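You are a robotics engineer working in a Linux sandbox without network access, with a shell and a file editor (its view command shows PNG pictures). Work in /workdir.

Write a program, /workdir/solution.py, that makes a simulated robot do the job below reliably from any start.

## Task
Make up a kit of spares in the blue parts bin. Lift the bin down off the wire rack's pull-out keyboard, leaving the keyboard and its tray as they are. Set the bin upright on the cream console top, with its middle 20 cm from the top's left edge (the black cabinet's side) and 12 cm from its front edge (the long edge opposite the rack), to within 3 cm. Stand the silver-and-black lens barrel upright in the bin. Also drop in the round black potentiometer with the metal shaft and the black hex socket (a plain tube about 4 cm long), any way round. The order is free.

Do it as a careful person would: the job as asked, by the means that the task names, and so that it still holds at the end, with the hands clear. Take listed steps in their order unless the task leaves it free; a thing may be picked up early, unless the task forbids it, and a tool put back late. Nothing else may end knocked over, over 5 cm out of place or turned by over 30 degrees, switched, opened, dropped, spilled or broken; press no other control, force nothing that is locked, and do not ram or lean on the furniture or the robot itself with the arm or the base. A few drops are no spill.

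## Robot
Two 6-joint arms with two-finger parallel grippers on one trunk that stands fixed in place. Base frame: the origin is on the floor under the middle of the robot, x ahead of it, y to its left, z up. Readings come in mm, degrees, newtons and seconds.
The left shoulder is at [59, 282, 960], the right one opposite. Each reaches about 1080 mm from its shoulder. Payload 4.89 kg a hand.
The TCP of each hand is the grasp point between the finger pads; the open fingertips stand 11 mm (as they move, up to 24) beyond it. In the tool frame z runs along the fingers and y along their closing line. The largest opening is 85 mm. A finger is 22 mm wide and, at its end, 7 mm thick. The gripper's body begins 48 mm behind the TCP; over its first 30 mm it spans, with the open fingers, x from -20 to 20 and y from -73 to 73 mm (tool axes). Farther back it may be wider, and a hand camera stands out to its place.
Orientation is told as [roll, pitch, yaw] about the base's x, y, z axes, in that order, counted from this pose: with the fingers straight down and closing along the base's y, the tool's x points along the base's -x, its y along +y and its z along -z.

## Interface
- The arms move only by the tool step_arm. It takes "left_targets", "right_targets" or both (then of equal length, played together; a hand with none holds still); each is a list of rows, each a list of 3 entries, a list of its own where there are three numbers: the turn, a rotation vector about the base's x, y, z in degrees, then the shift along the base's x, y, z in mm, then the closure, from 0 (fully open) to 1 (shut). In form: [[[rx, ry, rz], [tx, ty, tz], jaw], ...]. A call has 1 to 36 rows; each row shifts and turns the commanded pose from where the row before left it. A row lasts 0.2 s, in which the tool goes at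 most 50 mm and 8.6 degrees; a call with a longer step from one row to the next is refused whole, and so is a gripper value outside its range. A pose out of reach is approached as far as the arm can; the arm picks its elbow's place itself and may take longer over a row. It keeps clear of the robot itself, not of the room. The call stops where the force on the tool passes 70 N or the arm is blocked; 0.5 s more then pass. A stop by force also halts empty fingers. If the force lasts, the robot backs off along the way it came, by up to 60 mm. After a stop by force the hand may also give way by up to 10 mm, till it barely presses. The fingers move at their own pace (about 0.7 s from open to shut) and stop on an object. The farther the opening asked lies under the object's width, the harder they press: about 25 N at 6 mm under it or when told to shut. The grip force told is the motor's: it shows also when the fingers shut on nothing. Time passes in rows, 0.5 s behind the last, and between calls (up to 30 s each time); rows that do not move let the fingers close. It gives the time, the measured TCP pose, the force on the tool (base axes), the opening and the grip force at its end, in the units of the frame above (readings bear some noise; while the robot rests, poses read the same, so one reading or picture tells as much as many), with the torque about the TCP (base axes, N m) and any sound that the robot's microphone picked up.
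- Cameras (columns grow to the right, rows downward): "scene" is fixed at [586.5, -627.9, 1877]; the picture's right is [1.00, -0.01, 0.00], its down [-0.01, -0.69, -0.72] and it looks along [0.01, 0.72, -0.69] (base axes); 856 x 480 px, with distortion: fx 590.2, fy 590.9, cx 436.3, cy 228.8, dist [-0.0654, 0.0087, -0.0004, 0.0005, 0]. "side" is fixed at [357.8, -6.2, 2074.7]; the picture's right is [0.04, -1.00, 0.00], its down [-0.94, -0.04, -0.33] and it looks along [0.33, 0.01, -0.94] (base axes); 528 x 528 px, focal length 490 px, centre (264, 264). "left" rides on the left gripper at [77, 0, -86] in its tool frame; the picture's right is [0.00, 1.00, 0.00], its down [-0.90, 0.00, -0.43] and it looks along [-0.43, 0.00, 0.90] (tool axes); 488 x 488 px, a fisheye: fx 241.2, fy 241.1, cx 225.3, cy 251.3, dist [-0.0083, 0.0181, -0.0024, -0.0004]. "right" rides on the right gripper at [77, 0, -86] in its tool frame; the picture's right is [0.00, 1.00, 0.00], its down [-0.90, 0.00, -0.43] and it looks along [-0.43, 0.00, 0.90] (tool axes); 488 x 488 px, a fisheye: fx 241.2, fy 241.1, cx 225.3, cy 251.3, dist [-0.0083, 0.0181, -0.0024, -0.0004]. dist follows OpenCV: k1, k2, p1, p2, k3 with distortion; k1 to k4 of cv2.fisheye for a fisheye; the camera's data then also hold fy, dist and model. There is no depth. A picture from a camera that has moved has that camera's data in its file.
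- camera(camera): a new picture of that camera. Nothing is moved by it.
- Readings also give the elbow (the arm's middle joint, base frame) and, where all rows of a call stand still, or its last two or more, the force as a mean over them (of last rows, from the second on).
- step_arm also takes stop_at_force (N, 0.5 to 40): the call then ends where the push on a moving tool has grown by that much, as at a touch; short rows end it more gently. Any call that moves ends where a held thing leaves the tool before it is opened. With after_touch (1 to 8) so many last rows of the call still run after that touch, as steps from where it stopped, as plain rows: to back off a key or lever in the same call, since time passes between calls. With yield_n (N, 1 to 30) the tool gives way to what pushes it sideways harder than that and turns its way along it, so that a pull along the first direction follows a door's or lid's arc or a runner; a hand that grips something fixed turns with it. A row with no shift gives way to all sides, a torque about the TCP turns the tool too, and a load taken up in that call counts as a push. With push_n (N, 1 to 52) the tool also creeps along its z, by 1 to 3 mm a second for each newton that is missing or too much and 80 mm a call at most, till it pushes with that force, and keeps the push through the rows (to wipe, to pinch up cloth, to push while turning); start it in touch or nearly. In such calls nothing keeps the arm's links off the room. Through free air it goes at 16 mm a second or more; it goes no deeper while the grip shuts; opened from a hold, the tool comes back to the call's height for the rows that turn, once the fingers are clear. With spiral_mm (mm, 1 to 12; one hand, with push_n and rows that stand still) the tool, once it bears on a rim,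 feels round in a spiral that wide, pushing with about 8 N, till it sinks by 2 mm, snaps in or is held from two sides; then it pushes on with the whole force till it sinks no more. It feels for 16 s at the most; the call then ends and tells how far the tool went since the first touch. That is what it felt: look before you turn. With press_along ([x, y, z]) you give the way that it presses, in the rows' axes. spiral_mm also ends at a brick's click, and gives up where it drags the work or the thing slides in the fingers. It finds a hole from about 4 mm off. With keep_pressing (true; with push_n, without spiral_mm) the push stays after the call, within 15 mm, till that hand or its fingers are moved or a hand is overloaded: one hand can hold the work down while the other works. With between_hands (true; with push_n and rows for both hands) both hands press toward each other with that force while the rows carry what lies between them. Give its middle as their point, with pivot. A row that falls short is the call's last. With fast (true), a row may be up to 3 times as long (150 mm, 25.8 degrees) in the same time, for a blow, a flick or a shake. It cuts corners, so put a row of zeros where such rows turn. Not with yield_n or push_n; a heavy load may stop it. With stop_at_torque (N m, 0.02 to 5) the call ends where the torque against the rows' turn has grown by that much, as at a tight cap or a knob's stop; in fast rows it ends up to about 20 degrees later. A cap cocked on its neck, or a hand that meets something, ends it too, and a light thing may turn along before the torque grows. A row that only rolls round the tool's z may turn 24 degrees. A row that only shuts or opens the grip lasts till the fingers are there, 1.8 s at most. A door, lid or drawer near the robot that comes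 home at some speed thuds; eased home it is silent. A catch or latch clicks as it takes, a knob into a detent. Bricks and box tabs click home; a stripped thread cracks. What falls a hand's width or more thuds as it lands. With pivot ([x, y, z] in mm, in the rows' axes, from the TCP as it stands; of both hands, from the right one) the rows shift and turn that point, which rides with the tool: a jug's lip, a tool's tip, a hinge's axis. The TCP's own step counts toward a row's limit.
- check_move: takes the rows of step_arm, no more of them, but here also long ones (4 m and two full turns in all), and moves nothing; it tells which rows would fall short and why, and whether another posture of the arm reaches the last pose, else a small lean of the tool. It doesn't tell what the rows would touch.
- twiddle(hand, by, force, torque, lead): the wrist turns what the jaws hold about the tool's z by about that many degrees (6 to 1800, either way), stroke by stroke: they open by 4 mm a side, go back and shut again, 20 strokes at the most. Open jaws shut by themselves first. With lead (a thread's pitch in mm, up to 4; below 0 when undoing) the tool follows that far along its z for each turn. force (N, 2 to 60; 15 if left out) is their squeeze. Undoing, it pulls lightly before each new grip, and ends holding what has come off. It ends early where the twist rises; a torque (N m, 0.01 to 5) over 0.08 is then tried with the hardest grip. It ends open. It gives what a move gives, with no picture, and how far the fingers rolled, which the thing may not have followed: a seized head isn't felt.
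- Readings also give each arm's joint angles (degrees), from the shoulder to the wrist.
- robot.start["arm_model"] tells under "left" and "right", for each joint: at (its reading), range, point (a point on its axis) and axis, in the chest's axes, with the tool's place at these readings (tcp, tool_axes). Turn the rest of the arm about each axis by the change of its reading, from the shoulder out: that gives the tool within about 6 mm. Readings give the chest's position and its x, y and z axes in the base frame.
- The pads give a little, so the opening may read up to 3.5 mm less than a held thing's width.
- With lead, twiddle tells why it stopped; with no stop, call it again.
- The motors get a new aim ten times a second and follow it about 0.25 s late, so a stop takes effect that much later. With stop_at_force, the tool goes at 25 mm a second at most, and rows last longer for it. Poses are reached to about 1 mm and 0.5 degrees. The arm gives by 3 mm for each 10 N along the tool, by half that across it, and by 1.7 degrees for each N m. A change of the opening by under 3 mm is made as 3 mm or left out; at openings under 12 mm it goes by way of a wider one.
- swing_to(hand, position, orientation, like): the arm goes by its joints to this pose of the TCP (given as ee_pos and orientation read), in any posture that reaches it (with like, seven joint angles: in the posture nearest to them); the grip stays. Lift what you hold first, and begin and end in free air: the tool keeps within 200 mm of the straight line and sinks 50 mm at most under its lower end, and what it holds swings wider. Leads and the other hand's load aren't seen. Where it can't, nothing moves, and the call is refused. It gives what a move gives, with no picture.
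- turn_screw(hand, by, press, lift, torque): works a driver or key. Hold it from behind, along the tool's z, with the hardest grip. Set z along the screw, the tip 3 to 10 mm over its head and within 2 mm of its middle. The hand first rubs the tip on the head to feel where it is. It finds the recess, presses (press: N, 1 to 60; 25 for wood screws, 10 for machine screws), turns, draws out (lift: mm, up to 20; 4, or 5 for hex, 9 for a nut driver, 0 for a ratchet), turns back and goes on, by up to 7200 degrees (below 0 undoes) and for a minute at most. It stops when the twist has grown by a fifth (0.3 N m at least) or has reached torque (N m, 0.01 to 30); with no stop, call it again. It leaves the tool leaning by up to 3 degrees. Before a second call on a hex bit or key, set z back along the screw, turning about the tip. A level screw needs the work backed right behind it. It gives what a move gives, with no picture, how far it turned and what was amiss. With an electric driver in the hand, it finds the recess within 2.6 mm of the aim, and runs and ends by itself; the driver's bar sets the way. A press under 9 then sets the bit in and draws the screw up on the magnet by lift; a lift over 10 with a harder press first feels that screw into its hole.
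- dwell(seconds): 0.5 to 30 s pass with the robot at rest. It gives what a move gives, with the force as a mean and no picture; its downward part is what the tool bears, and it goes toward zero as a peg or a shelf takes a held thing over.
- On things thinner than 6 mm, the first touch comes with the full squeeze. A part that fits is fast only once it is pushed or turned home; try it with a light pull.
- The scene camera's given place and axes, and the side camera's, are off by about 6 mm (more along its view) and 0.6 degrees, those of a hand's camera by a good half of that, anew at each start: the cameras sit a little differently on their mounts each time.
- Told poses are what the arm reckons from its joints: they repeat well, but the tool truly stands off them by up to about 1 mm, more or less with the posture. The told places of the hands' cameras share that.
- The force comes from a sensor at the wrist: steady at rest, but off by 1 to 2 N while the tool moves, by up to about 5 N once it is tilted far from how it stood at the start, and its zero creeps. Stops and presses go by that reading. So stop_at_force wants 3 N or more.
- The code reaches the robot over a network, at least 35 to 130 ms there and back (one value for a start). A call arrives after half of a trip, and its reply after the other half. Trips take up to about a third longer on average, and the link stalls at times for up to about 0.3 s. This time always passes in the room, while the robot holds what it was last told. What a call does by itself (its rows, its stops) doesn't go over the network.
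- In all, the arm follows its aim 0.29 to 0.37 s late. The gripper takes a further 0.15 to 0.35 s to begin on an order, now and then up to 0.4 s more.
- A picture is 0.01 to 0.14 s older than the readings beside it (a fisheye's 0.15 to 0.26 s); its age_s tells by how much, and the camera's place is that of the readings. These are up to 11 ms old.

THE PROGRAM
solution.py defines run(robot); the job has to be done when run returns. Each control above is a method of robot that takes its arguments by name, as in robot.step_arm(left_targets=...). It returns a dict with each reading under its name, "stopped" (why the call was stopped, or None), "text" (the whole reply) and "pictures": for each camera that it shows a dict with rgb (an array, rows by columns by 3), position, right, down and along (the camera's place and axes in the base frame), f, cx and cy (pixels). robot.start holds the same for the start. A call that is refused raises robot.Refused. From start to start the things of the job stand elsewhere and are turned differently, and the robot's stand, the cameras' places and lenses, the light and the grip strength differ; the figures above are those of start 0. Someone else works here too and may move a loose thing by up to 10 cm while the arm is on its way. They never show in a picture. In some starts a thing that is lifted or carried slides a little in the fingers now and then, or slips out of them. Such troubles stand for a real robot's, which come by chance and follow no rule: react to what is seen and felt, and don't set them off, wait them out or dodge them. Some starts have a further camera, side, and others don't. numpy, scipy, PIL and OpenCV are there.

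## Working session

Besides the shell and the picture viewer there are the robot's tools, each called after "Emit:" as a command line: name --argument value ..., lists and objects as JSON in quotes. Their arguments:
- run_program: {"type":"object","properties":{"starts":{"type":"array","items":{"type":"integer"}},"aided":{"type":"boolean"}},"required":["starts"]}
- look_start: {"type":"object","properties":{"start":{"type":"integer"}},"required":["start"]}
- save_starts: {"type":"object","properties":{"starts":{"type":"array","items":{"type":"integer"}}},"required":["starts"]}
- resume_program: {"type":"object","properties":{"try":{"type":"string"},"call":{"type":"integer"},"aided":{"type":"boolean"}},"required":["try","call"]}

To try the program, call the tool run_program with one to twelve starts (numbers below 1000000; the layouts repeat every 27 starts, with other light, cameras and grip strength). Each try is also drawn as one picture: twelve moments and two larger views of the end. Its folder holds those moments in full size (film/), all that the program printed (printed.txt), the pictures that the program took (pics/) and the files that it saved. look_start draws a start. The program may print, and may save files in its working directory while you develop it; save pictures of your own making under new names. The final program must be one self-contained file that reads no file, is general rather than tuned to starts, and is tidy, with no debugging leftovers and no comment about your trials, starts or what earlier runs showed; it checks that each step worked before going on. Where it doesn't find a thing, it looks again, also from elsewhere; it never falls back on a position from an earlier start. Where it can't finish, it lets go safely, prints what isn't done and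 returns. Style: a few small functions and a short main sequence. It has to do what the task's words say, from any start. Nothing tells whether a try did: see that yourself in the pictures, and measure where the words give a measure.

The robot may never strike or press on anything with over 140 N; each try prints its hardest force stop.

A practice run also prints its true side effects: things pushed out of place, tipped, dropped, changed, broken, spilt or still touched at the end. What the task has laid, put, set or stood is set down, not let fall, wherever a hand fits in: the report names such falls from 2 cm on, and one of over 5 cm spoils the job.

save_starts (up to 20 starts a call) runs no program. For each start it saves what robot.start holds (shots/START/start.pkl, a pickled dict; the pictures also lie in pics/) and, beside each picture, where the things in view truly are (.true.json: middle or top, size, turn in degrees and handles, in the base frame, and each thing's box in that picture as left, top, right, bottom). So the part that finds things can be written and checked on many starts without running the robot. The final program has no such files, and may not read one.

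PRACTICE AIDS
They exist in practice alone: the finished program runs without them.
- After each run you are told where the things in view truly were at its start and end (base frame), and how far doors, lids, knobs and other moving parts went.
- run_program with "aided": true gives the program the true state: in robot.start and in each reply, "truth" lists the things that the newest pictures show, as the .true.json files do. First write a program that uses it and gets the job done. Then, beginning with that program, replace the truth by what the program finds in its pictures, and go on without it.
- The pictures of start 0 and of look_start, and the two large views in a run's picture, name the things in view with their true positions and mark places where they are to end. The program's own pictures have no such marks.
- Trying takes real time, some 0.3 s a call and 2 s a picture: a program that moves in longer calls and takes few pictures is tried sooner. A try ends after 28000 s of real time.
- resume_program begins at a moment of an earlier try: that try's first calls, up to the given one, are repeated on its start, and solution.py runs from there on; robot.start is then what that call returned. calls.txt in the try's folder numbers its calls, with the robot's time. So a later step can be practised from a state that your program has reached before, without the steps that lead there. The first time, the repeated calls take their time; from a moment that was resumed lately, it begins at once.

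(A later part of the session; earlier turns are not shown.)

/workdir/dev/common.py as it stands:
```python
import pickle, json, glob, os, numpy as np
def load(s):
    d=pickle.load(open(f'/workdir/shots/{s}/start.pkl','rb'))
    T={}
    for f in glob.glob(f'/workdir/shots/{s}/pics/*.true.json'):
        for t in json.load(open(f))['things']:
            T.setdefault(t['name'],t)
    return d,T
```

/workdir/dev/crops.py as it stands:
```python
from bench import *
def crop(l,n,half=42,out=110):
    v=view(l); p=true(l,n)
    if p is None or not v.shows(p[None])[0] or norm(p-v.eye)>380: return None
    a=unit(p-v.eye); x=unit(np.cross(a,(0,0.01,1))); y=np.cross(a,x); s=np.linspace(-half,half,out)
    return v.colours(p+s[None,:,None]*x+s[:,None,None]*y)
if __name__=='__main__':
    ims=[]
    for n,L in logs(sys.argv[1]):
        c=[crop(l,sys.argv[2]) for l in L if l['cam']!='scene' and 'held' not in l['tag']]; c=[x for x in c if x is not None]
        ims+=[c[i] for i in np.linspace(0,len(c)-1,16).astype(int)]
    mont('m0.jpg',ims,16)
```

Emit:
run_program --starts '[63,64,65,66]'

```text
start 63: the program ran to its end; ended at 275 s after 141 calls; force stops 0; side effects: none; picture: runs/012_start63/film.png
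truly, at the start (base frame, mm): parts bin top [788.0, 81.0, 1240.0], turned -45.0 degrees; console top top [580.0, 14.0, 920.0], turned -45.0 degrees; focus lens middle [547.0, -158.0, 943.0], turned 69.0 degrees; ten turn potentiometer middle [844.0, -108.0, 931.0], turned -70.0 degrees; hex socket middle [794.0, -109.0, 927.0], turned 80.0 degrees; tape measure middle [712.0, -151.0, 958.0], turned -45.0 degrees; record sheet middle [707.0, -167.0, 920.0], its own corners [[598.0, -165.0, 920.0], [697.0, -275.0, 920.0], [816.0, -168.0, 920.0], [717.0, -58.0, 921.0]], 100% lying open; gauge bar middle [797.0, -270.0, 922.0], turned -125.0 degrees; keyboard tray middle [789.0, 54.0, 1195.0], slid to 200.0 (shut 0.0, open 200.0); tray keyboard space key middle [740.0, 95.0, 1229.0], slid to -0.0 (shut 0.0, open 3.0); micro fuse middle [649.0, 14.0, 927.0], turned -107.0 degrees; steel straightedge middle [835.0, -279.0, 923.0], turned -125.0 degrees
truly, at the end (base frame, mm): parts bin top [474.0, 51.0, 924.0], turned -45.0 degrees; console top top [580.0, 14.0, 920.0], turned -45.0 degrees; focus lens middle [445.0, 82.0, 947.0], turned 129.0 degrees; ten turn potentiometer middle [453.0, 31.0, 936.0], turned 10.0 degrees; hex socket middle [525.0, 46.0, 931.0], turned 11.0 degrees; right cabinet door middle [484.0, 730.0, 1331.0], turned to 0.0 degrees (shut 0.0, open 96.0); cabinet handle middle [340.0, 822.0, 1266.0], turned to -0.0 degrees (shut 0.0, open 80.0); monitor menu button middle [772.0, 337.0, 1372.0], slid to -0.0 (shut 0.0, open 2.0); tray keyboard escape key middle [718.0, 261.0, 1237.0], slid to -0.0 (shut 0.0, open 3.0); monitor minus button middle [789.0, 320.0, 1372.0], slid to -0.0 (shut 0.0, open 2.0)
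truly, parts that move: keyboard tray slides from 0 (shut) to 200 (open) mm: 200 at the start, 200 to 200 on the way, 200 at the end; tray keyboard space key slides from 0 (shut) to 3 (open) mm: -0 at the start, -0 to -0 on the way, -0 at the end; fuse case lid turns from 0 (shut) to 160 (open) degrees: -0 at the start, -0 to -0 on the way, -0 at the end; tray keyboard escape key slides from 0 (shut) to 3 (open) mm: -0 at the start, -0 to -0 on the way, -0 at the end; tip box lid turns from 0 (shut) to 150 (open) degrees: -0 at the start, -0 to -0 on the way, -0 at the end; right cabinet door turns from 0 (shut) to 96 (open) degrees: 0 at the start, 0 to 0 on the way, 0 at the end; cabinet handle turns from 0 (shut) to 80 (open) degrees: -0 at the start, -0 to -0 on the way, -0 at the end; monitor menu button slides from 0 (shut) to 2 (open) mm: -0 at the start, -0 to -0 on the way, -0 at the end
The kit is made up.

start 64: the program ran to its end; ended at 324 s after 165 calls; force stops 0; side effects: none; picture: runs/012_start64/film.png
truly, at the start (base frame, mm): parts bin top [896.0, 118.0, 1240.0], turned -45.0 degrees; console top top [686.0, 49.0, 920.0], turned -45.0 degrees; focus lens middle [663.0, -38.0, 943.0], turned -5.0 degrees; ten turn potentiometer middle [950.0, -73.0, 931.0], turned -70.0 degrees; hex socket middle [900.0, -74.0, 927.0], turned 80.0 degrees; tape measure middle [818.0, -116.0, 958.0], turned -45.0 degrees
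truly, at the end (base frame, mm): parts bin top [581.0, 86.0, 924.0], turned -45.0 degrees; console top top [686.0, 49.0, 920.0], turned -45.0 degrees; focus lens middle [553.0, 114.0, 947.0], turned 15.0 degrees; ten turn potentiometer middle [585.0, 29.0, 936.0], turned 118.0 degrees; hex socket middle [633.0, 75.0, 931.0], turned 14.0 degrees; right cabinet door middle [591.0, 765.0, 1331.0], turned to 0.0 degrees (shut 0.0, open 96.0); cabinet handle middle [446.0, 858.0, 1266.0], turned to -0.0 degrees (shut 0.0, open 80.0)
truly, parts that move: fuse case lid turns from 0 (shut) to 160 (open) degrees: -0 at the start, -0 to -0 on the way, -0 at the end; tray keyboard space key slides from 0 (shut) to 3 (open) mm: -0 at the start, -0 to -0 on the way, -0 at the end; keyboard tray slides from 0 (shut) to 200 (open) mm: 200 at the start, 200 to 200 on the way, 200 at the end; tip box lid turns from 0 (shut) to 150 (open) degrees: -0 at the start, -0 to -0 on the way, -0 at the end; tray keyboard escape key slides from 0 (shut) to 3 (open) mm: -0 at the start, -0 to -0 on the way, -0 at the end; right cabinet door turns from 0 (shut) to 96 (open) degrees: 0 at the start, 0 to 0 on the way, 0 at the end; cabinet handle turns from 0 (shut) to 80 (open) degrees: -0 at the start, -0 to -0 on the way, -0 at the end; tweezer leg turns from 0 (shut) to 4 (open) degrees: -0 at the start, -0 to -0 on the way, -0 at the end
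Looking again: the right arm stopped short: stopped in row 1 (right hand): the held thing left the tool; the commanded pose is now the measured one.
The kit is made up.

start 65: the program ran to its end; ended at 274 s after 137 calls; force stops 0; side effects: none; picture: runs/012_start65/film.png
truly, at the start (base frame, mm): parts bin top [790.0, 153.0, 1240.0], turned -45.0 degrees; console top top [580.0, 85.0, 920.0], turned -45.0 degrees; focus lens middle [585.0, -7.0, 943.0], turned -164.0 degrees; ten turn potentiometer middle [844.0, -37.0, 931.0], turned -70.0 degrees; hex socket middle [794.0, -38.0, 927.0], turned 80.0 degrees; tape measure middle [712.0, -80.0, 958.0], turned -45.0 degrees; record sheet middle [707.0, -96.0, 920.0], its own corners [[598.0, -95.0, 920.0], [697.0, -205.0, 920.0], [816.0, -98.0, 920.0], [717.0, 12.0, 921.0]], 100% lying open; gauge bar middle [797.0, -200.0, 922.0], turned -125.0 degrees
truly, at the end (base frame, mm): parts bin top [474.0, 122.0, 924.0], turned -45.0 degrees; console top top [580.0, 85.0, 920.0], turned -45.0 degrees; focus lens middle [446.0, 148.0, 947.0], turned -82.0 degrees; ten turn potentiometer middle [479.0, 121.0, 935.0], turned -140.0 degrees; hex socket middle [524.0, 115.0, 931.0], turned 11.0 degrees; right cabinet door middle [484.0, 800.0, 1331.0], turned to 0.0 degrees (shut 0.0, open 96.0); tray keyboard escape key middle [718.0, 331.0, 1237.0], slid to -0.0 (shut 0.0, open 3.0); monitor menu button middle [772.0, 408.0, 1372.0], slid to -0.0 (shut 0.0, open 2.0); monitor minus button middle [789.0, 391.0, 1372.0], slid to -0.0 (shut 0.0, open 2.0); cabinet handle middle [340.0, 893.0, 1266.0], turned to -0.0 degrees (shut 0.0, open 80.0); monitor plus button middle [807.0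, 373.0, 1372.0], slid to -0.0 (shut 0.0, open 2.0)
truly, parts that move: tray keyboard space key slides from 0 (shut) to 3 (open) mm: -0 at the start, -0 to -0 on the way, -0 at the end; fuse case lid turns from 0 (shut) to 160 (open) degrees: -0 at the start, -0 to -0 on the way, -0 at the end; keyboard tray slides from 0 (shut) to 200 (open) mm: 200 at the start, 200 to 200 on the way, 200 at the end; tip box lid turns from 0 (shut) to 150 (open) degrees: -0 at the start, -0 to -0 on the way, -0 at the end; tray keyboard escape key slides from 0 (shut) to 3 (open) mm: -0 at the start, -0 to -0 on the way, -0 at the end; right cabinet door turns from 0 (shut) to 96 (open) degrees: 0 at the start, 0 to 0 on the way, 0 at the end; monitor menu button slides from 0 (shut) to 2 (open) mm: -0 at the start, -0 to -0 on the way, -0 at the end; monitor minus button slides from 0 (shut) to 2 (open) mm: -0 at the start, -0 to -0 on the way, -0 at the end
The kit is made up.

start 66: the program ran to its end; ended at 336 s after 172 calls; force stops 0; side effects: none; picture: runs/012_start66/film.png
truly, at the start (base frame, mm): parts bin top [717.0, -500.0, 1240.0], turned -90.0 degrees; console top top [520.0, -400.0, 920.0], turned -90.0 degrees; focus lens middle [510.0, -481.0, 943.0], turned 20.0 degrees; ten turn potentiometer middle [620.0, -673.0, 931.0], turned -115.0 degrees; hex socket middle [584.0, -638.0, 927.0], turned 35.0 degrees; cabinet handle middle [922.0, 341.0, 1266.0], turned to -0.0 degrees (shut 0.0, open 80.0)
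truly, at the end (base frame, mm): parts bin top [472.0, -297.0, 924.0], turned -90.0 degrees; console top top [520.0, -400.0, 920.0], turned -90.0 degrees; focus lens middle [474.0, -236.0, 947.0], turned 100.0 degrees; ten turn potentiometer middle [443.0, -293.0, 936.0], turned 66.0 degrees; hex socket middle [505.0, -337.0, 931.0], turned -35.0 degrees; tray keyboard space key middle [690.0, -456.0, 1229.0], slid to -0.0 (shut 0.0, open 3.0); keyboard tray middle [695.0, -520.0, 1195.0], slid to 200.0 (shut 0.0, open 200.0); tray keyboard enter key middle [728.0, -577.0, 1232.0], slid to -0.0 (shut 0.0, open 3.0); tray keyboard middle [733.0, -526.0, 1217.0], turned -90.0 degrees
truly, parts that move: cabinet handle turns from 0 (shut) to 80 (open) degrees: -0 at the start, -0 to -0 on the way, -0 at the end; tray keyboard space key slides from 0 (shut) to 3 (open) mm: -0 at the start, -0 to -0 on the way, -0 at the end; keyboard tray slides from 0 (shut) to 200 (open) mm: 200 at the start, 200 to 200 on the way, 200 at the end; fuse case lid turns from 0 (shut) to 160 (open) degrees: -0 at the start, -0 to -0 on the way, -0 at the end; tray keyboard escape key slides from 0 (shut) to 3 (open) mm: -0 at the start, -0 to -0 on the way, -0 at the end; tip box lid turns from 0 (shut) to 150 (open) degrees: -0 at the start, -0 to -0 on the way, -0 at the end; tape hook slides from 0 (shut) to 280 (open) mm: 0 at the start, 0 to 0 on the way, 0 at the end; probe needle case lid turns from 0 (shut) to 160 (open) degrees: -0 at the start, -0 to -0 on the way, -0 at the end
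Looking again: the potentiometer was missed.
The kit is made up.
```

View /workdir/runs/012_start64/film.png

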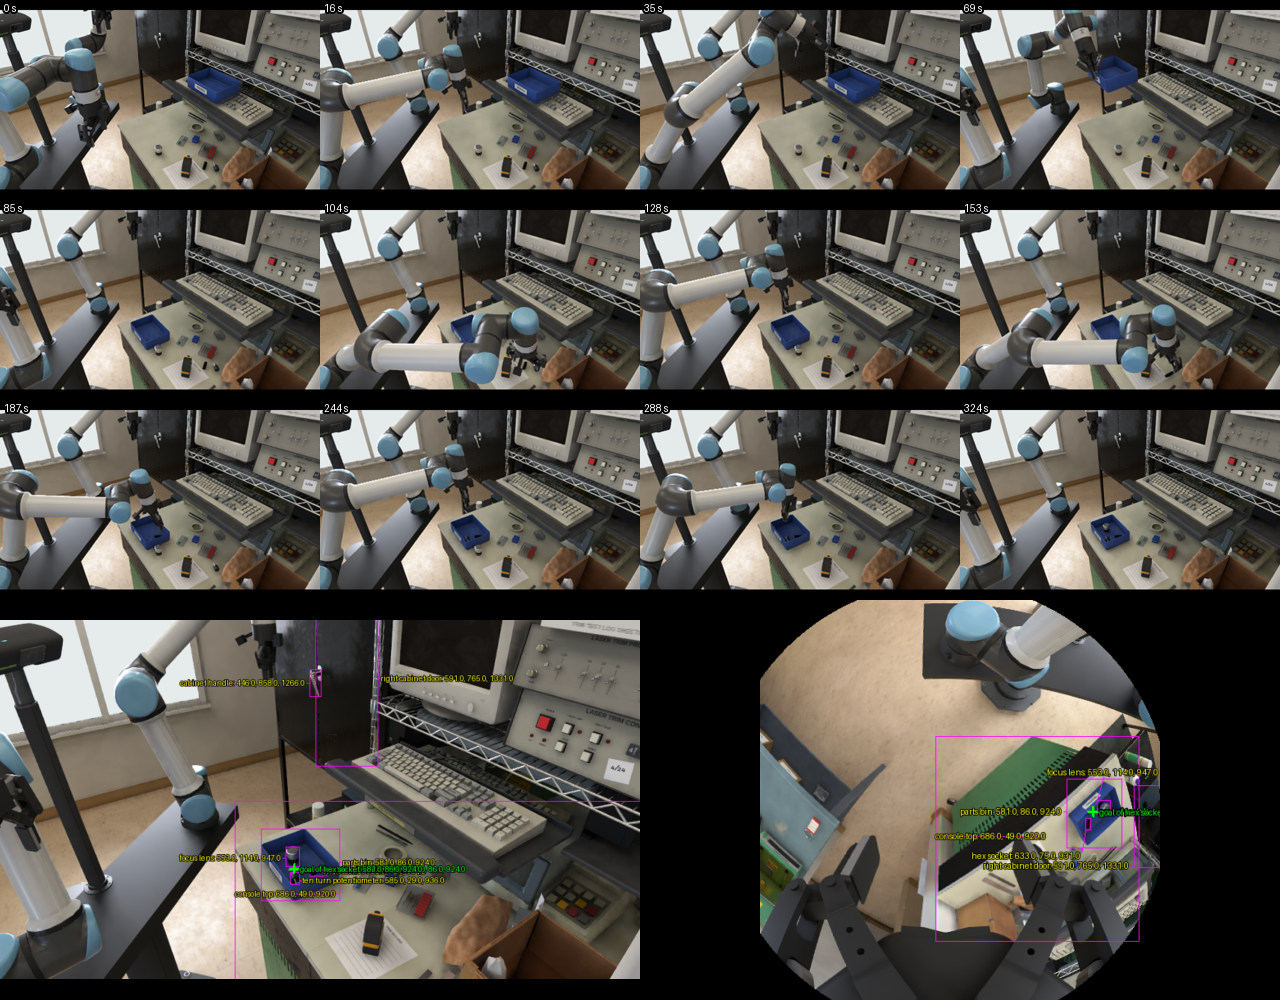

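```bash
cd /workdir/runs; ls 012_start66; cut -c1-220 012_start66/calls.txt | sed -n 95,150p
```

```text
calls.txt
film
film.png
pics
printed.txt
solution.py
95 174.2 s step_arm
96 174.2 s camera
97 177.0 s step_arm
98 177.1 s camera
99 180.1 s step_arm
100 180.1 s camera
101 182.5 s step_arm
102 182.5 s camera
103 184.9 s step_arm
104 185.0 s camera
105 186.7 s step_arm
106 186.8 s camera
107 188.7 s step_arm
108 188.7 s camera
109 202.7 s step_arm
110 203.6 s step_arm
111 205.7 s step_arm
112 205.8 s camera
113 206.7 s step_arm
114 210.4 s step_arm
115 211.8 s step_arm
116 212.8 s step_arm
117 214.5 s step_arm
118 218.2 s step_arm
119 226.1 s step_arm
120 229.4 s step_arm
121 235.6 s step_arm
122 237.7 s step_arm
123 242.8 s step_arm
124 244.2 s step_arm
125 245.7 s step_arm
126 247.1 s step_arm
127 250.6 s step_arm
128 252.1 s step_arm
129 252.1 s camera
130 254.9 s step_arm
131 254.9 s camera
132 257.9 s step_arm
133 258.8 s step_arm
134 258.8 s camera
135 261.3 s step_arm
136 261.3 s camera
137 263.5 s step_arm
138 263.6 s camera
139 265.4 s step_arm
140 265.4 s camera
141 267.3 s step_arm
142 267.4 s camera
143 276.8 s step_arm
144 278.1 s step_arm
145 278.1 s camera
146 281.8 s step_arm
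147 283.9 s step_arm
148 285.0 s step_arm
149 286.5 s step_arm
150 293.7 s step_arm
```

```bash
cd /workdir/runs; ls 012_start66/pics | grep png | tr '\n' ' '; cut -c1-220 012_start66/calls.txt | sed -n 60,96p | tr '\n' ';'; ls 012_start66/film
```

```text
000_left.png 000_right.png 000_scene.png 000_side.png 001_scene.png 002_left.png 003_right.png 007_left.png 011_right.png 013_right.png 016_right.png 019_right.png 022_right.png 024_right.png 026_right.png 029_right.png 033_right.png 037_right.png 057_right.png 059_right.png 062_right.png 064_right.png 066_right.png 070_right.png 072_right.png 076_right.png 091_right.png 094_right.png 096_right.png 098_right.png 101_right.png 103_right.png 105_right.png 110_right.png 120_right.png 122_right.png 124_right.png 126_right.png 129_right.png 131_right.png 133_right.png 138_right.png 158_right.png 160_right.png 164_right.png 166_right.png 168_right.png 170_right.png 172_right.png 176_right.png 191_right.png 193_right.png 195_right.png 197_right.png 199_right.png 201_right.png 205_right.png 60 106.1 s camera;61 109.8 s step_arm;62 111.3 s step_arm;63 112.3 s step_arm;64 113.7 s step_arm;65 118.2 s step_arm;66 121.3 s step_arm;67 126.5 s step_arm;68 127.8 s step_arm;69 129.3 s step_arm;70 131.0 s step_arm;71 132.5 s step_arm;72 132.6 s camera;73 135.3 s step_arm;74 135.3 s camera;75 138.3 s step_arm;76 138.4 s camera;77 140.7 s step_arm;78 140.8 s camera;79 142.9 s step_arm;80 142.9 s camera;81 144.7 s step_arm;82 144.8 s camera;83 146.7 s step_arm;84 146.7 s camera;85 156.5 s step_arm;86 157.3 s step_arm;87 159.5 s step_arm;88 159.5 s camera;89 163.2 s step_arm;90 165.3 s step_arm;91 166.8 s step_arm;92 168.3 s step_arm;93 169.8 s step_arm;94 172.3 s step_arm;95 174.2 s step_arm;96 174.2 s camera;00_0s.png
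01_13s.png
02_37s.png
03_57s.png
04_74s.png
05_92s.png
06_127s.png
07_156s.png
08_185s.png
09_226s.png
10_294s.png
11_336s.png
```

```bash
cd /workdir/runs/012_start66/pics; python3 -c "
import cv2,numpy as np
ims=[cv2.resize(cv2.imread(f'{n}_right.png')[130:400,90:360],None,fx=2.3,fy=2.3,interpolation=cv2.INTER_CUBIC) for n in ('110','138')]
cv2.imwrite('/workdir/v/m0.jpg',np.hstack(ims))"
```

```text
(no output)
```

View /workdir/v/m0.jpg

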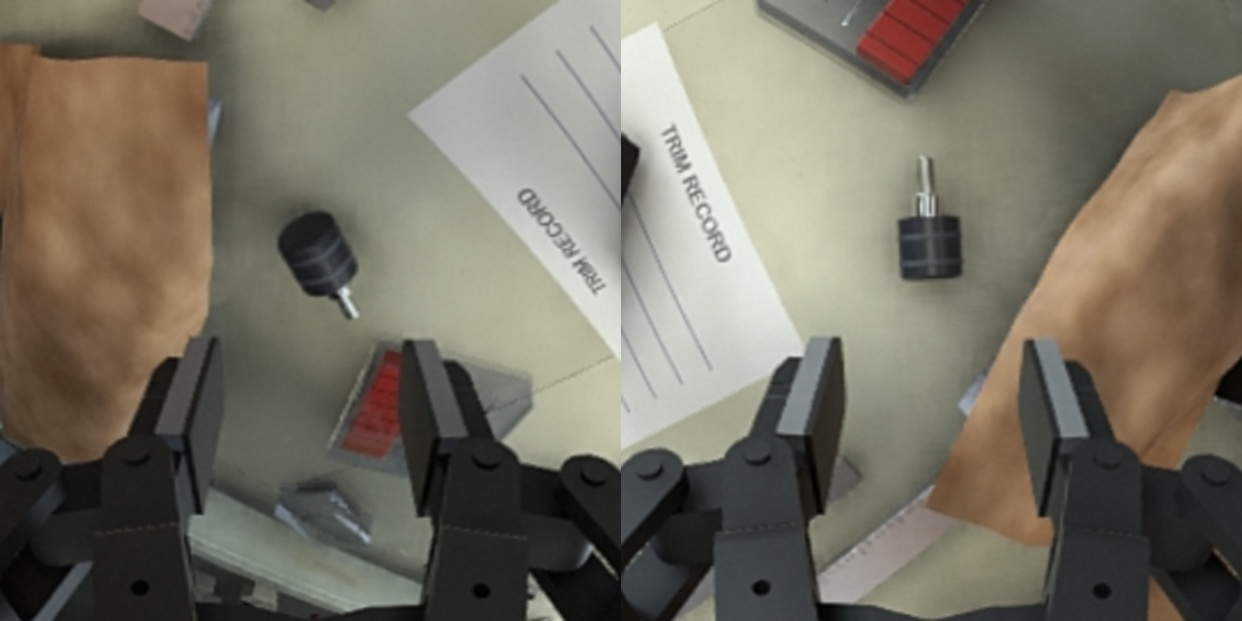

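```bash
cd /workdir/dev; cat t_last.py; cat bench.py; cat b_parts.py; for s in 59 60 61; do echo == $s; grep -n "lens\|len " ../runs/011_start$s/out.txt | cut -c1-210 | head -30; done
```

```text
from crops import *
ims=[]
for a in sys.argv[1:]:
    pat,tag,part=a.split(':'); n,L=next(logs(pat)); g=tagged(L,tag)
    for l in g: l['truth']=g[-1]['truth']
    c=[x for x in (crop(l,part,half=55) for l in g) if x is not None]; print(a,true(g[-1],part),len(c)); ims+=(c+[c[0]*0]*10)[:10]
mont('m0.jpg',[cv2.resize(i,None,fx=1.5,fy=1.5) for i in ims],10)
import sys, glob, pickle, time, importlib, kit
from kit import *
np.set_printoptions(precision=1,suppress=True,linewidth=220)
N={'socket':'hex socket','potentiometer':'ten turn potentiometer','lens':'focus lens','bin':'parts bin'}
def logs(pat):
    for f in sorted(glob.glob(f'/workdir/runs/{pat}/log.pkl')):
        L=pickle.load(open(f,'rb')); cal={}
        for l in L:
            if l['cam']=='right' and l['tag'] in('survey1','survey') and 'right' not in cal and hand(l)[2,3]<300: cal['right']=mount_error(view(l))
            if l['cam']=='left' and l['tag']=='console' and 'left' not in cal and norm(l['from_base']-np.eye(4))>1: cal['left']=mount_error(view(l))
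        for l in L: l['cal']=cal.get(l['cam'],np.zeros(3))
        yield f.split('/')[-2],L
def rgb(l): return l['pic']['rgb'] if 'rgb' in l['pic'] else cv2.imdecode(l['pic']['png'],1)
def hand(l):
    st=l['state']; h=l['cam']; r,p,y=st[h+'_orientation']; return l['from_base']@pose(st[h+'_ee_pos'],z=y,y=p,x=r)@FINGERS_DOWN
def view(l):
    b=hand_balls(l['state'][l['cam']+'_gripper_width'])
    if l.get('load') is not None: b=np.vstack([b,l['load']])
    v=View(dict(l['pic'],rgb=rgb(l)),l['from_base'],hand(l),b); v.eye+=v.tool[:3,:3]@l.get('cal',np.zeros(3)); return v
def true(l,n):
    t=l['truth'].get(N[n])
    if t is None: return None
    return apply(l['from_base'],t['centre'] if n!='bin' else np.add(t['top'],(0,0,26)))
def truebin(l): return pose(true(l,'bin'),z=l['truth']['parts bin']['yaw']+bearing(l['from_base'][:,0]))
def tagged(L,t): return [l for l in L if l['tag']==t]
def mont(name,ims,n=3):
    while len(ims)%n: ims=ims+[ims[0]*0]
    cv2.imwrite('/workdir/v/'+name,np.vstack([np.hstack(ims[i:i+n]) for i in range(0,len(ims),n)])[...,::-1],[1,88])
from bench import *
def groups(pat,tags=None):
    for n,L in logs(pat):
        T=[]
        for l in L:
            t=l['tag']
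            if t not in T and (t.startswith('survey') and t!='survey' or t in('socket','lens','final')) and (not tags or t in tags): T.append(t)
        for t in T: yield n,t,[l for l in tagged(L,t) if l['cam']!='scene'][:int(__import__('os').environ.get('NV',99))]
def one(a):
    n,tag,g=a; t0=time.time(); V=[view(l) for l in g]; l=g[-1]; B=truebin(l)
    B=g[-1].get('binfit',B) if B[2,3]>100 or fit_bin(V) is None else fit_bin(V)
    sp=[s for v in V for s in Plan(v).spots]; sp=[s for i,s in enumerate(sp) if all(norm(s-o)>7 for o in sp[:i])]
    out=[]; tr={k:true(l,k) for k in PARTS}
    for k,tip in(('socket',90),('potentiometer',90),('lens',0),('lens',90),('socket',0),('potentiometer',0))[:6 if len(sys.argv)>3 else 3]:
        R=sorted([fit_part(k,tip,V,s,B) for s in sp],key=lambda r:-r[0]) if (k,tip)!=('lens',0) else [fit_standing_lens(V,(-10,-10),(760,420),B)]; t=tr[k]
        d=lambda r,t:norm(r[1][:2,3]-t[:2])
        usual=(k=='lens')==(tip==0)
        ok=[r for r in R if d(r,t)<11 and usual]; bad=[r for r in R if d(r,t)>20 or not usual]
        o=f'{k[:3]}{"B" if in_bin(B,t) else " "} '
        if ok:
            yaw=l['truth'][N[k]]['yaw']+bearing(l['from_base'][:,0])
            o+=f'{ok[0][0]:.2f} e{d(ok[0],t):.0f}'+(f'/{(bearing(ok[0][1][:,2])-yaw+90)%180-90:.0f}' if k!='lens' else '')
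        elif usual: o+='MISS'
        if bad:
            who=[q[:3] for q in tr if d(bad[0],tr[q])<25]
            o+=f' F{bad[0][0]:.2f}@'+(who[0] if who else f'{bad[0][1][0,3]:.0f},{bad[0][1][1,3]:.0f}')
        out.append(o.ljust(13 if (k,tip)==('lens',0) else 30 if usual else 18))
    return ' '.join([n[4:].replace('start',''),tag.replace('survey','s').ljust(6),*out,f'{len(V)}v {len(sp)}sp {time.time()-t0:.0f}s'])
if __name__=='__main__':
    from multiprocessing import Pool
    cv2.setNumThreads(1)
    with Pool(2) as P:
        for r in P.imap(one,groups(sys.argv[1],sys.argv[2].split(',') if len(sys.argv)>2 and sys.argv[2]!='all' else None)): print(r,flush=True)
== 59
7:   38 survey 1 bin [397. 367. 348.] e4 soc [537. 236.   8.]L e2 pot [572. 272.  12.]L e1 len [193. 288.  23.]S e2 ring:0.46 soc90:0.45 pot90:0.47 cpu 10
13:  113 survey 2 bin [202. 120.  30.] e1 soc [538. 236.   8.]L e1 pot [573. 272.  12.]L e1 len [193. 288.  23.]S e2 ring:0.47 soc90:0.49 pot90:0.47 cpu 21
20:  168 survey 3 bin [202. 120.  30.] e1 soc [244. 150.  12.]L e1 pot [573. 273.  12.]L e1 len [193. 288.  23.]S e2 ring:0.48 soc90:0.7 pot90:0.44 cpu 31
28:  236 survey 4 bin [202. 120.  30.] e1 soc [243. 150.  12.]L e1 pot NONE len [193. 289.  23.]S e3 ring:0.51 soc90:0.71 pot90:0.18 pot0:0.0 cpu 61
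29:  236 plan lens right cost 6.2 op 57.0 head 90 z [0.0, 0.5, -0.87] room 16 goal [162. 120.  27.] room 12 cpu 62
31:  259    track lens [-0.5  0.   0. ] err [0.5 2.4 0. ]
34:  272    CHAOS drop lens [175. 153. 121.]
36:  320 survey 5 bin [202. 121.  31.] e1 soc [244. 152.  12.]L e1 pot NONE len [176. 168.  22.]L e1 ring:0.22 soc90:0.68 pot90:0.17 pot0:0.09 len90:0.43 cpu 98
37:  320 plan lens left cost 12.2 op 57.0 head -100 z [0.11, 0.66, -0.74] room -0 goal [202. 121.  27.] room 3 cpu 100
39:  356 PRINT Looking again: the lens is not where it was.
40:  409 survey 6 bin [201. 122.  30.] e1 soc [244. 152.  12.]L e1 pot NONE len [176. 168.  22.]L e1 ring:0.22 soc90:0.68 pot90:0.19 pot0:0.09 len90:0.41 cpu 137
41:  409 plan lens left cost 12.2 op 57.0 head -101 z [0.12, 0.66, -0.74] room -1 goal [201. 122.  27.] room 4 cpu 139
43:  444 PRINT Looking again: the lens is not where it was.
44:  496 survey 7 bin [201. 122.  31.] e2 soc [244. 152.  12.]L e1 pot NONE len [177. 168.  22.]L e1 ring:0.22 soc90:0.69 pot90:0.15 pot0:0.08 len90:0.41 cpu 171
45:  496 plan lens right cost 20.2 op 57.0 head 84 z [0.08, 0.8, -0.59] room 2 goal [161. 122.  27.] room 16 cpu 173
47:  521 PRINT Looking again: the lens is not where it was.
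48:  564 survey 8 bin [202. 121.  30.] e1 soc [244. 152.  12.]L e1 pot NONE len [177. 167.  22.]L e1 ring:0.22 soc90:0.68 pot90:0.22 pot0:0.1 len90:0.42 cpu 203
49:  564 plan lens left cost 12.2 op 57.0 head -100 z [0.11, 0.66, -0.74] room -0 goal [202. 121.  27.] room 3 cpu 205
51:  596 PRINT Looking again: the lens is not where it was.
52:  648 survey 9 bin [201. 121.  31.] e2 soc [244. 152.  12.]L e1 pot NONE len [176. 168.  22.]L e1 ring:0.22 soc90:0.69 pot90:0.16 pot0:0.08 len90:0.4 cpu 239
53:  648 plan lens right cost 20.2 op 57.0 head 80 z [0.15, 0.8, -0.59] room -3 goal [161. 122.  27.] room 16 cpu 241
55:  674 PRINT Looking again: the lens is not where it was.
56:  718 survey 10 bin [202. 121.  31.] e1 soc [244. 152.  12.]L e1 pot NONE len [178. 168.  22.]L e1 ring:0.22 soc90:0.67 pot90:0.18 pot0:0.08 len90:0.39 cpu 271
57:  742 PRINT Not seen in place: the potentiometer, the lens.
== 60
7:   38 survey 1 bin [401. 362. 348.] e5 soc [539. 233.   8.]L e1 pot [575. 268.  12.]L e2 len [194. 228.  23.]S e0 ring:0.54 soc90:0.53 pot90:0.49 cpu 11
13:   96 survey 2 bin [201. 121.  31.] e2 soc [539. 232.   8.]L e2 pot [574. 268.  12.]L e1 len [194. 228.  23.]S e0 ring:0.47 soc90:0.54 pot90:0.5 cpu 22
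21:  143 survey 3 bin [200. 121.  31.] e2 soc [244.  70.  12.]L e4 pot [574. 268.  12.]L e1 len [193. 228.  23.]S e1 ring:0.46 soc90:0.68 pot90:0.48 cpu 33
29:  215 survey 4 bin [200. 122.  30.] e2 soc [243.  70.  12.]L e3 pot NONE len [193. 228.  23.]S e1 ring:0.49 soc90:0.71 pot90:0.21 pot0:0.05 cpu 62
30:  215 plan lens right cost 1.0 op 57.0 head 90 z [0.0, 0.21, -0.98] room 3 goal [160. 122.  27.] room 16 cpu 63
32:  236    track lens [0.5 0.  0. ] err [-0.6 -0.1  0. ]
35:  247    CHAOS drop lens [240. 221.  69.]
37:  295 survey 5 bin [201. 120.  31.] e2 soc [243.  69.  12.]L e4 pot [249. 229.  12.]L e264 len NONE ring:0.24 soc90:0.69 pot90:0.36 len90:0.49 cpu 92
41:  362 survey 6 bin [200. 120.  31.] e2 soc [243.  69.  12.]L e4 pot [249. 230.  12.]L e264 len NONE ring:0.24 soc90:0.69 pot90:0.35 pot0:0.21 len90:0.5 cpu 125
45:  434 survey 7 bin [200. 120.  31.] e2 soc [243.  69.  12.]L e4 pot [248. 230.  12.]L e264 len NONE ring:0.23 soc90:0.67 pot90:0.35 pot0:0.21 len90:0.5 cpu 155
49:  502 survey 8 bin [200. 120.  31.] e2 soc [243.  69.  12.]L e4 pot [248. 230.  12.]L e264 len NONE ring:0.23 soc90:0.7 pot90:0.35 pot0:0.21 len90:0.51 cpu 185
53:  570 survey 9 bin [200. 120.  31.] e2 soc [243.  69.  12.]L e3 pot [248. 230.  12.]L e264 len NONE ring:0.23 soc90:0.7 pot90:0.35 pot0:0.2 len90:0.5 cpu 214
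57:  637 survey 10 bin [200. 120.  31.] e2 soc [243.  69.  12.]L e4 pot [249. 229.  12.]L e263 len NONE ring:0.23 soc90:0.69 pot90:0.36 len90:0.52 cpu 240
58:  654 PRINT Not seen in place: the potentiometer, the lens.
== 61
7:   38 survey 1 bin [399. 366. 346.] e2 soc [540. 234.   8.]L e1 pot [575. 270.  12.]L e1 len [372.  76.  23.]S e1 ring:0.51 soc90:0.49 pot90:0.45 cpu 11
13:   98 survey 2 bin [200. 119.  30.] e1 soc [540. 234.   8.]L e1 pot [575. 270.  12.]L e2 len [372.  76.  23.]S e1 ring:0.53 soc90:0.51 pot90:0.47 cpu 21
21:  167 survey 3 bin [200. 119.  30.] e1 soc NONE pot [575. 271.  12.]L e1 len [372.  76.  23.]S e1 ring:0.54 soc90:0.17 pot90:0.5 soc0:0.03 cpu 52
29:  254 survey 4 bin [200. 119.  30.] e1 soc NONE pot [646. 146.  12.]L e2 len [373.  76.  23.]S e1 ring:0.52 soc90:0.13 pot90:0.5 soc0:0.23 cpu 81
37:  346 survey 5 bin [200. 119.  30.] e1 soc NONE pot [238. 112.  16.]L e1 len [372.  76.  23.]S e1 ring:0.53 soc90:0.23 pot90:0.57 soc0:0.09 cpu 110
38:  346 plan lens right cost 0.0 op 57.0 head 75 z [0.0, 0.0, -1.0] room 15 goal [160. 119.  27.] room 12 cpu 111
40:  368    track lens [-0.5 -2.   0. ] err [-0.5 -1.5  0. ]
43:  382    CHAOS drop lens [357.  73.  87.]
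45:  430 survey 6 bin [199. 119.  30.] e1 soc NONE pot [238. 112.  16.]L e2 len NONE ring:0.24 soc90:0.24 pot90:0.58 soc0:0.11 len90:0.29 cpu 146
46:  458 PRINT Not seen in place: the socket, the lens.
```

```bash
cd /workdir/dev; cat crops.py; OMP_NUM_THREADS=1 python3 t_last.py 011_start59:survey5:lens 011_start60:survey5:lens 011_start61:survey6:lens 011_start59:track_lens:lens 011_start60:track_potentiometer:lens
```

```text
from bench import *
def crop(l,n,half=42,out=110):
    v=view(l); p=true(l,n)
    if p is None or not v.shows(p[None])[0] or norm(p-v.eye)>380: return None
    a=unit(p-v.eye); x=unit(np.cross(a,(0,0.01,1))); y=np.cross(a,x); s=np.linspace(-half,half,out)
    return v.colours(p+s[None,:,None]*x+s[:,None,None]*y)
if __name__=='__main__':
    ims=[]
    for n,L in logs(sys.argv[1]):
        c=[crop(l,sys.argv[2]) for l in L if l['cam']!='scene' and 'held' not in l['tag']]; c=[x for x in c if x is not None]
        ims+=[c[i] for i in np.linspace(0,len(c)-1,16).astype(int)]
    mont('m0.jpg',ims,16)
011_start59:survey5:lens [176.4 168.5  22. ] 8
011_start60:survey5:lens [252.8 221.5  18. ] 9
011_start61:survey6:lens [361.4  52.1  19. ] 8
011_start59:track_lens:lens [176.4 168.5  22. ] 6
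011_start60:track_potentiometer:lens [252.8 221.5  18. ] 5
```

View /workdir/v/m0.jpg

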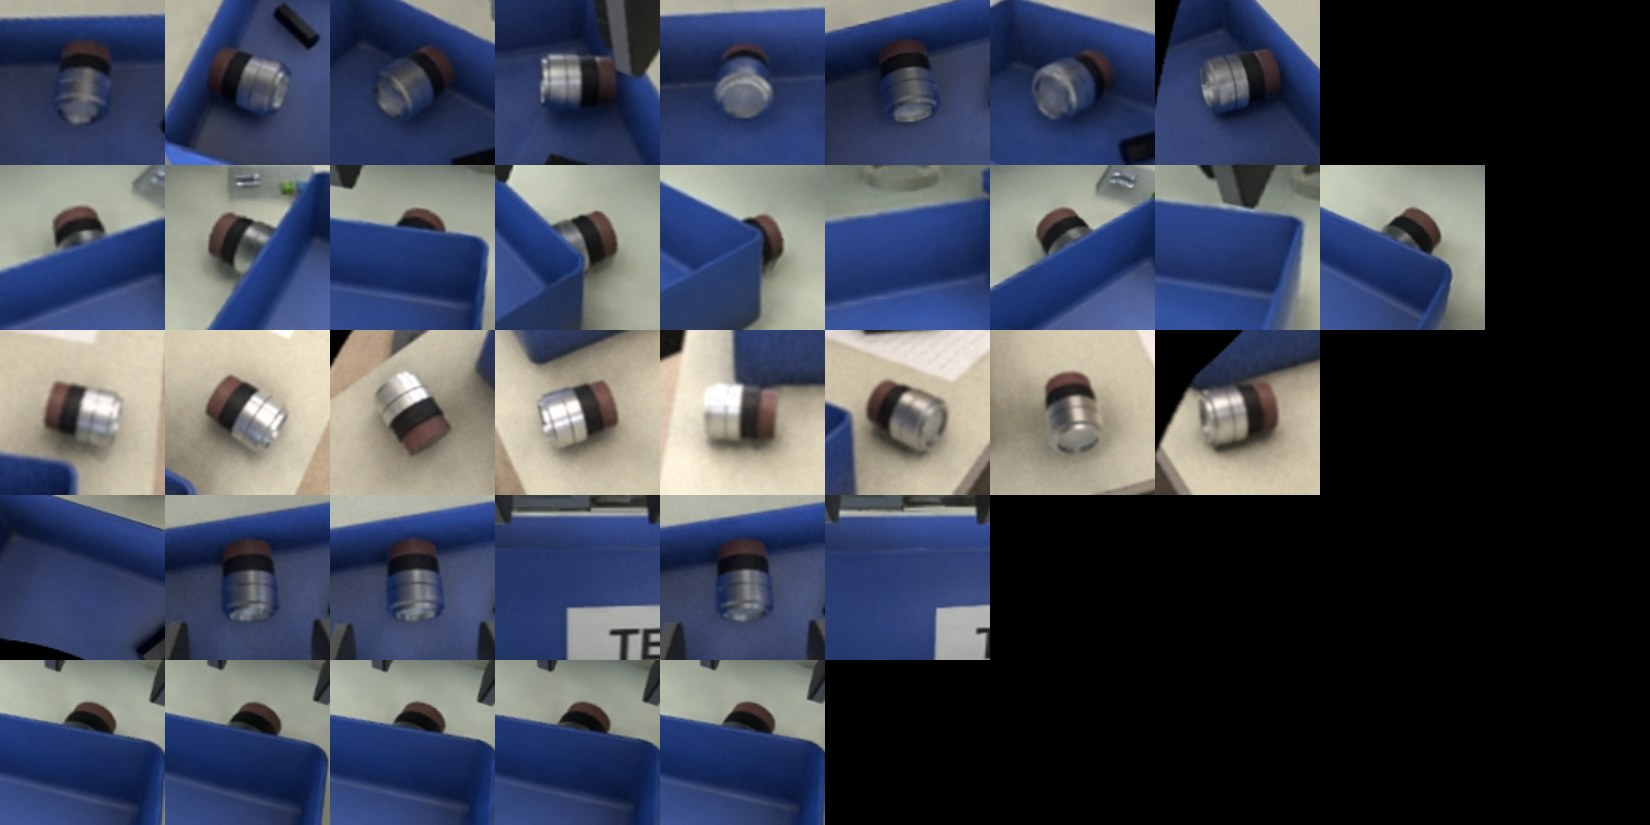

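```bash
cd /workdir/runs; for s in 59 60 61 62; do echo == $s; grep -h "way\|CHAOS\|TRUTH\|^ *[0-9]* plan" 011_start$s/out.txt | cut -c1-170 | head -16; done; cat ../dev/mock.py; cat ../dev/mk.sh
```

```text
== 59
   38 plan bin left cost 3.0 op 36 head -0 z [0.27, 0.07, -0.96] room 8 goal [200. 120.  30.] room 33 cpu 10
   66    way 16 [377, 285, 440] [287, 35, 440] [200, 47, 124] [200, 47, 124]
  113 plan socket right cost 8.2 op 35.0 head -258 z [-0.06, 0.3, -0.95] room 12 goal [242. 149.  12.] room 18 cpu 23
  132    way 16 [540, 224, 54] [540, 224, 54] [408, 204, 109] [238, 144, 109]
  168 plan potentiometer right cost 10.0 op 43.0 head -209 z [-0.28, 0.35, -0.89] room 10 goal [202. 120.  16.] room 12 cpu 33
  188    way 16 [594, 253, 57] [504, 203, 107] [200, 100, 113] [200, 100, 113]
  191    CHAOS drop potentiometer [493. 196. 113.]
  236 plan lens right cost 6.2 op 57.0 head 90 z [0.0, 0.5, -0.87] room 16 goal [162. 120.  27.] room 12 cpu 62
  267    way 16 [192, 271, 62] [192, 221, 112] [164, 113, 118] [164, 113, 118]
  272    CHAOS drop lens [175. 153. 121.]
  320 plan lens left cost 12.2 op 57.0 head -100 z [0.11, 0.66, -0.74] room -0 goal [202. 121.  27.] room 3 cpu 100
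  409 plan lens left cost 12.2 op 57.0 head -101 z [0.12, 0.66, -0.74] room -1 goal [201. 122.  27.] room 4 cpu 139
  496 plan lens right cost 20.2 op 57.0 head 84 z [0.08, 0.8, -0.59] room 2 goal [161. 122.  27.] room 16 cpu 173
  564 plan lens left cost 12.2 op 57.0 head -100 z [0.11, 0.66, -0.74] room -0 goal [202. 121.  27.] room 3 cpu 205
  648 plan lens right cost 20.2 op 57.0 head 80 z [0.15, 0.8, -0.59] room -3 goal [161. 122.  27.] room 16 cpu 241
== 60
   38 plan bin right cost 11.0 op 36 head 90 z [0.01, 0.64, -0.77] room 13 goal [200. 120.  30.] room 34 cpu 12
   58    way 16 [301, 314, 429] [211, 64, 429] [102, 120, 124] [102, 120, 124]
   96 plan socket right cost 7.0 op 35.0 head -248 z [0.01, 0.23, -0.97] room 10 goal [241. 151.  12.] room 15 cpu 24
  115    way 16 [539, 222, 57] [539, 222, 57] [238, 147, 161] [238, 147, 111]
  122    CHAOS drop socket [238. 147.  99.]
  143 plan potentiometer right cost 10.0 op 43.0 head -209 z [-0.28, 0.35, -0.89] room 10 goal [260. 122.  16.] room 14 cpu 35
  163    way 16 [595, 250, 57] [505, 200, 107] [247, 107, 113] [247, 107, 113]
  166    CHAOS drop potentiometer [505. 200. 106.]
  215 plan lens right cost 1.0 op 57.0 head 90 z [0.0, 0.21, -0.98] room 3 goal [160. 122.  27.] room 16 cpu 63
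  244    way 6 [194, 222, 64] [364, 222, 64] [332, 179, 118] [162, 119, 118]
  247    CHAOS drop lens [240. 221.  69.]
  295 plan potentiometer right cost 14.2 op 43.0 head 90 z [-0.19, 0.32, -0.93] room 7 goal [201. 120.  16.] room 18 cpu 94
  362 plan potentiometer right cost 14.2 op 43.0 head -269 z [-0.19, 0.31, -0.93] room 9 goal [220. 120.  16.] room 10 cpu 127
  434 plan potentiometer right cost 14.2 op 43.0 head 89 z [-0.18, 0.32, -0.93] room 6 goal [220. 120.  16.] room 10 cpu 157
  502 plan potentiometer right cost 14.2 op 43.0 head 88 z [-0.18, 0.32, -0.93] room 6 goal [220. 120.  16.] room 10 cpu 186
  570 plan potentiometer right cost 14.2 op 43.0 head 90 z [-0.19, 0.32, -0.93] room 7 goal [200. 120.  16.] room 18 cpu 216
== 61
   38 plan bin right cost 11.0 op 36 head 90 z [0.03, 0.65, -0.76] room 10 goal [200. 120.  30.] room 34 cpu 11
   58    way 16 [300, 315, 425] [210, 65, 425] [102, 120, 124] [102, 120, 124]
   98 plan socket right cost 7.0 op 35.0 head -248 z [0.01, 0.23, -0.97] room 10 goal [240. 149.  12.] room 15 cpu 23
  116    way 16 [539, 225, 56] [539, 225, 56] [237, 145, 161] [237, 145, 111]
  118    CHAOS drop socket [482. 210.  77.]
  167 plan potentiometer right cost 10.0 op 43.0 head -210 z [-0.27, 0.36, -0.89] room 11 goal [240. 119.  16.] room 12 cpu 54
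  201    way 16 [597, 252, 57] [507, 202, 107] [239, 100, 113] [239, 100, 113]
  204    CHAOS drop potentiometer [506. 202. 106.]
  254 plan potentiometer right cost 0.0 op 43.0 head 40 z [0.0, 0.0, -1.0] room 13 goal [240. 119.  16.] room 11 cpu 82
  285    way 16 [637, 140, 54] [547, 20, 54] [405, 60, 107] [235, 110, 107]
  346 plan lens right cost 0.0 op 57.0 head 75 z [0.0, 0.0, -1.0] room 15 goal [160. 119.  27.] room 12 cpu 111
  378    way 16 [372, 74, 63] [372, 74, 63] [330, 69, 117] [160, 119, 117]
  382    CHAOS drop lens [357.  73.  87.]
== 62
   37 plan bin left cost 8.0 op 36 head 90 z [0.0, 0.42, -0.91] room 11 goal [200. 120.  30.] room 33 cpu 12
   64    way 16 [299, 332, 438] [209, 82, 438] [102, 120, 124] [102, 120, 124]
  105 plan socket right cost 7.0 op 35.0 head -248 z [0.01, 0.23, -0.97] room 10 goal [240. 150.  12.] room 15 cpu 24
  124    way 16 [539, 226, 57] [539, 226, 57] [238, 145, 161] [238, 145, 111]
  131    CHAOS drop socket [237. 145.  99.]
  151 plan potentiometer right cost 10.0 op 43.0 head -30 z [-0.27, 0.36, -0.89] room 13 goal [240. 120.  16.] room 12 cpu 36
  176    way 16 [594, 254, 56] [504, 204, 106] [407, 161, 109] [311, 118, 113] [221, 118, 113]
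  178    CHAOS drop potentiometer [560. 235.  75.]
  202 plan potentiometer right cost 2.2 op 43.0 head 60 z [0.15, 0.27, -0.95] room 10 goal [220.  90.  26.] room 11 cpu 49
  224    way 16 [617, 222, 53] [617, 102, 53] [390, 38, 108] [220, 88, 108]
  260 plan lens right cost 0.2 op 57.0 head 60 z [-0.05, -0.09, -0.99] room 12 goal [160. 120.  27.] room 12 cpu 60
  282    way 16 [366, 123, 64] [366, 123, 64] [329, 121, 118] [159, 121, 118]
  285    CHAOS drop lens [358. 128.  86.]
  286    way 16 [357, 128, 85] [357, 128, 85] [365, 121, 61] [365, 121, 61]
  313 plan lens right cost 0.0 op 57.0 head -240 z [-0.0, 0.0, -1.0] room 10 goal [161. 119.  27.] room 15 cpu 72
  333    way 16 [365, 121, 64] [365, 121, 64] [331, 119, 117] [161, 119, 117]
"""kinematic mock: checks reach/routes/plans on saved starts; pictures come from a log"""
import sys, time, pickle, kit
from kit import *
from common import load
np.set_printoptions(precision=1,suppress=True,linewidth=200)
N={'socket':'hex socket','potentiometer':'ten turn potentiometer','lens':'focus lens'}
class Mock:
    def __init__(s,start): s.start=start; s.state=dict(start); s.rows=0; s.calls=0; s.width=None
    def step_arm(s,left_targets=None,right_targets=None,**k):
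        side='left' if left_targets else 'right'; rows=left_targets or right_targets; s.calls+=1; s.rows+=len(rows)
        arm=next(a for a in s.cell.arms if a.side==side); st=s.state=dict(s.state); s.cell.reply=st
        P=inv(s.cell.from_base)@arm.pose; j=np.delete(st[side+'_joint angles'],2); lim=arm.limits.copy(); arm.limits=lim+(-7,7)
        for t,sh,jaw in rows:
            assert norm(t)<8.6 and norm(sh)<50
            P[:3,:3]=Rotation.from_rotvec(t,degrees=True).as_matrix()@P[:3,:3]; P[:3,3]+=sh
            j2,_=arm.solve(s.cell.from_base@P,j)
            if j2 is None: print('   IKFAIL',side,(s.cell.from_base@P)[:3,3],j)
            else: j=j2
        arm.limits=lim
        y,p,r=Rotation.from_matrix((P@inv(FINGERS_DOWN))[:3,:3]).as_euler('ZYX',degrees=True)
        st.update({side+'_ee_pos':P[:3,3],side+'_orientation':[r,p,y],side+'_joint angles':np.insert(j,2,0),side+'_gripper_width':85*(1-jaw) if jaw<1 else s.width,'stopped':None})
        return st
def setup(n):
    d,T=load(n); m=Mock(d); c=Cell(m); m.cell=c; t=T['console top']
    c.from_base=inv(pose(t['top'],z=t['yaw'])@pose((-300,-170,0)))
    L=apply(c.from_base,T['focus lens']['centre']) if 'focus lens' in T else (330,100,23)
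    c.truth={'bin':pose((400,368,346),x=4.5),'socket':resting('socket',(538,234),125,90),'potentiometer':resting('potentiometer',(572,270),155,90),'lens':resting('lens',L[:2],0,0)}
    return m,c
def fake_heights(plans):
    cells=grid(*(np.arange(0,s,VOXEL) for s in TOP_SIZE)); h=np.zeros(cells.shape[:2],int)
    if not plans: return cells,h+100
    h=np.load('heights47.npy')
    return cells,h
if __name__=='__main__':
  kit.clutter_heights=fake_heights; kit.track=lambda *a:np.eye(4)
  Arm.view=lambda a:(a.side[0],apply(a.pose,(77,0,-86)))
  pm=kit.plan_move
  def plan(c,n,g):
    t=time.time(); arm,hold,goal=r=pm(c,n,g); G=c.places[n]@hold.pose; c.robot.width=hold.least+3
    print('  ',n[:3],arm.side[0],f'c{hold.cost:.0f} op{hold.opening:.0f} h{bearing(G[:,1])-90:.0f} tilt{np.degrees(np.arccos(-G[2,2])):.0f} r{hand_room(c,G,hold):.0f}',goal[:2,3].round(),f'{time.time()-t:.0f}s',end=''); return r
  kit.plan_move=plan
  rt=Arm.route
  def route(a,g,m):
    r=rt(a,g,m)
    if r and a.holding and 'W' in sys.argv[1]: print(' way',m,*(c[:3,3].round().astype(int).tolist() for c in [a.pose,*r]),end='')
    return r
  Arm.route=route
  sd=kit.lower; kit.lower=lambda a,d:sd(a,d+15)
  for n in map(int,sys.argv[2:]):
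    m,c=setup(n); t=time.time(); c.places={}
    def sv(first=False):
        V=look(c,LOOKOUTS,c.arms)
        if first:
            V+=look(c,KEYBOARD_LOOKOUTS,c.arms); c.places=c.truth
        c.map_clutter([1]); want=[l[0] for l in LOOKOUTS]+[l[0] for l in KEYBOARD_LOOKOUTS]
        print('\n',n,' '.join(f'{s}{norm(e-w):.0f}' for (s,e),w in zip(V,want)),end='')
    try:
        print('\n',n,*(f'{s}{norm(e-LOOKOUTS[0][0]):.0f}' for s,e in look(c,LOOKOUTS[:1],c.arms[1:])),'   ',end='')
        sv(True); place_bin(c)
        for name in ([] if 'B' in sys.argv[1] else PARTS): sv(); stow(c,name)
        for a in c.arms: a.park()
    except Trouble as e: print('TROUBLE',e)
    print(f'\n calls {m.calls} simtime {m.rows*.2+m.calls*.6:.0f} cpu {time.time()-t:.0f}')
#!/bin/sh
# compact mock table over all layouts
export OMP_NUM_THREADS=1
(python3 mock.py A $(seq 0 13) > /tmp/mockA 2>&1 &  python3 mock.py A $(seq 14 26) > /tmp/mockB 2>&1; wait)
cat /tmp/mockA /tmp/mockB | python3 -c "
import sys,re
for blk in sys.stdin.read().split('calls'):
    n=re.findall(r'^ (\d+) [rl]',blk,re.M)
    if n: print(n[0], ' '.join(sorted(set(x for x in re.findall(r' ([rl]\d+)(?= [rl]\d|   )',blk) if x!='r0'))),'|',' | '.join(re.sub(r'op\d+ ','',x) for x in re.findall(r'((?:bin|soc|pot|len) [rl] .*?) \[',blk)),*re.findall(r'TROUBLE.*|IKFAIL|Trace.*|\w+Error.*',blk))
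"
```

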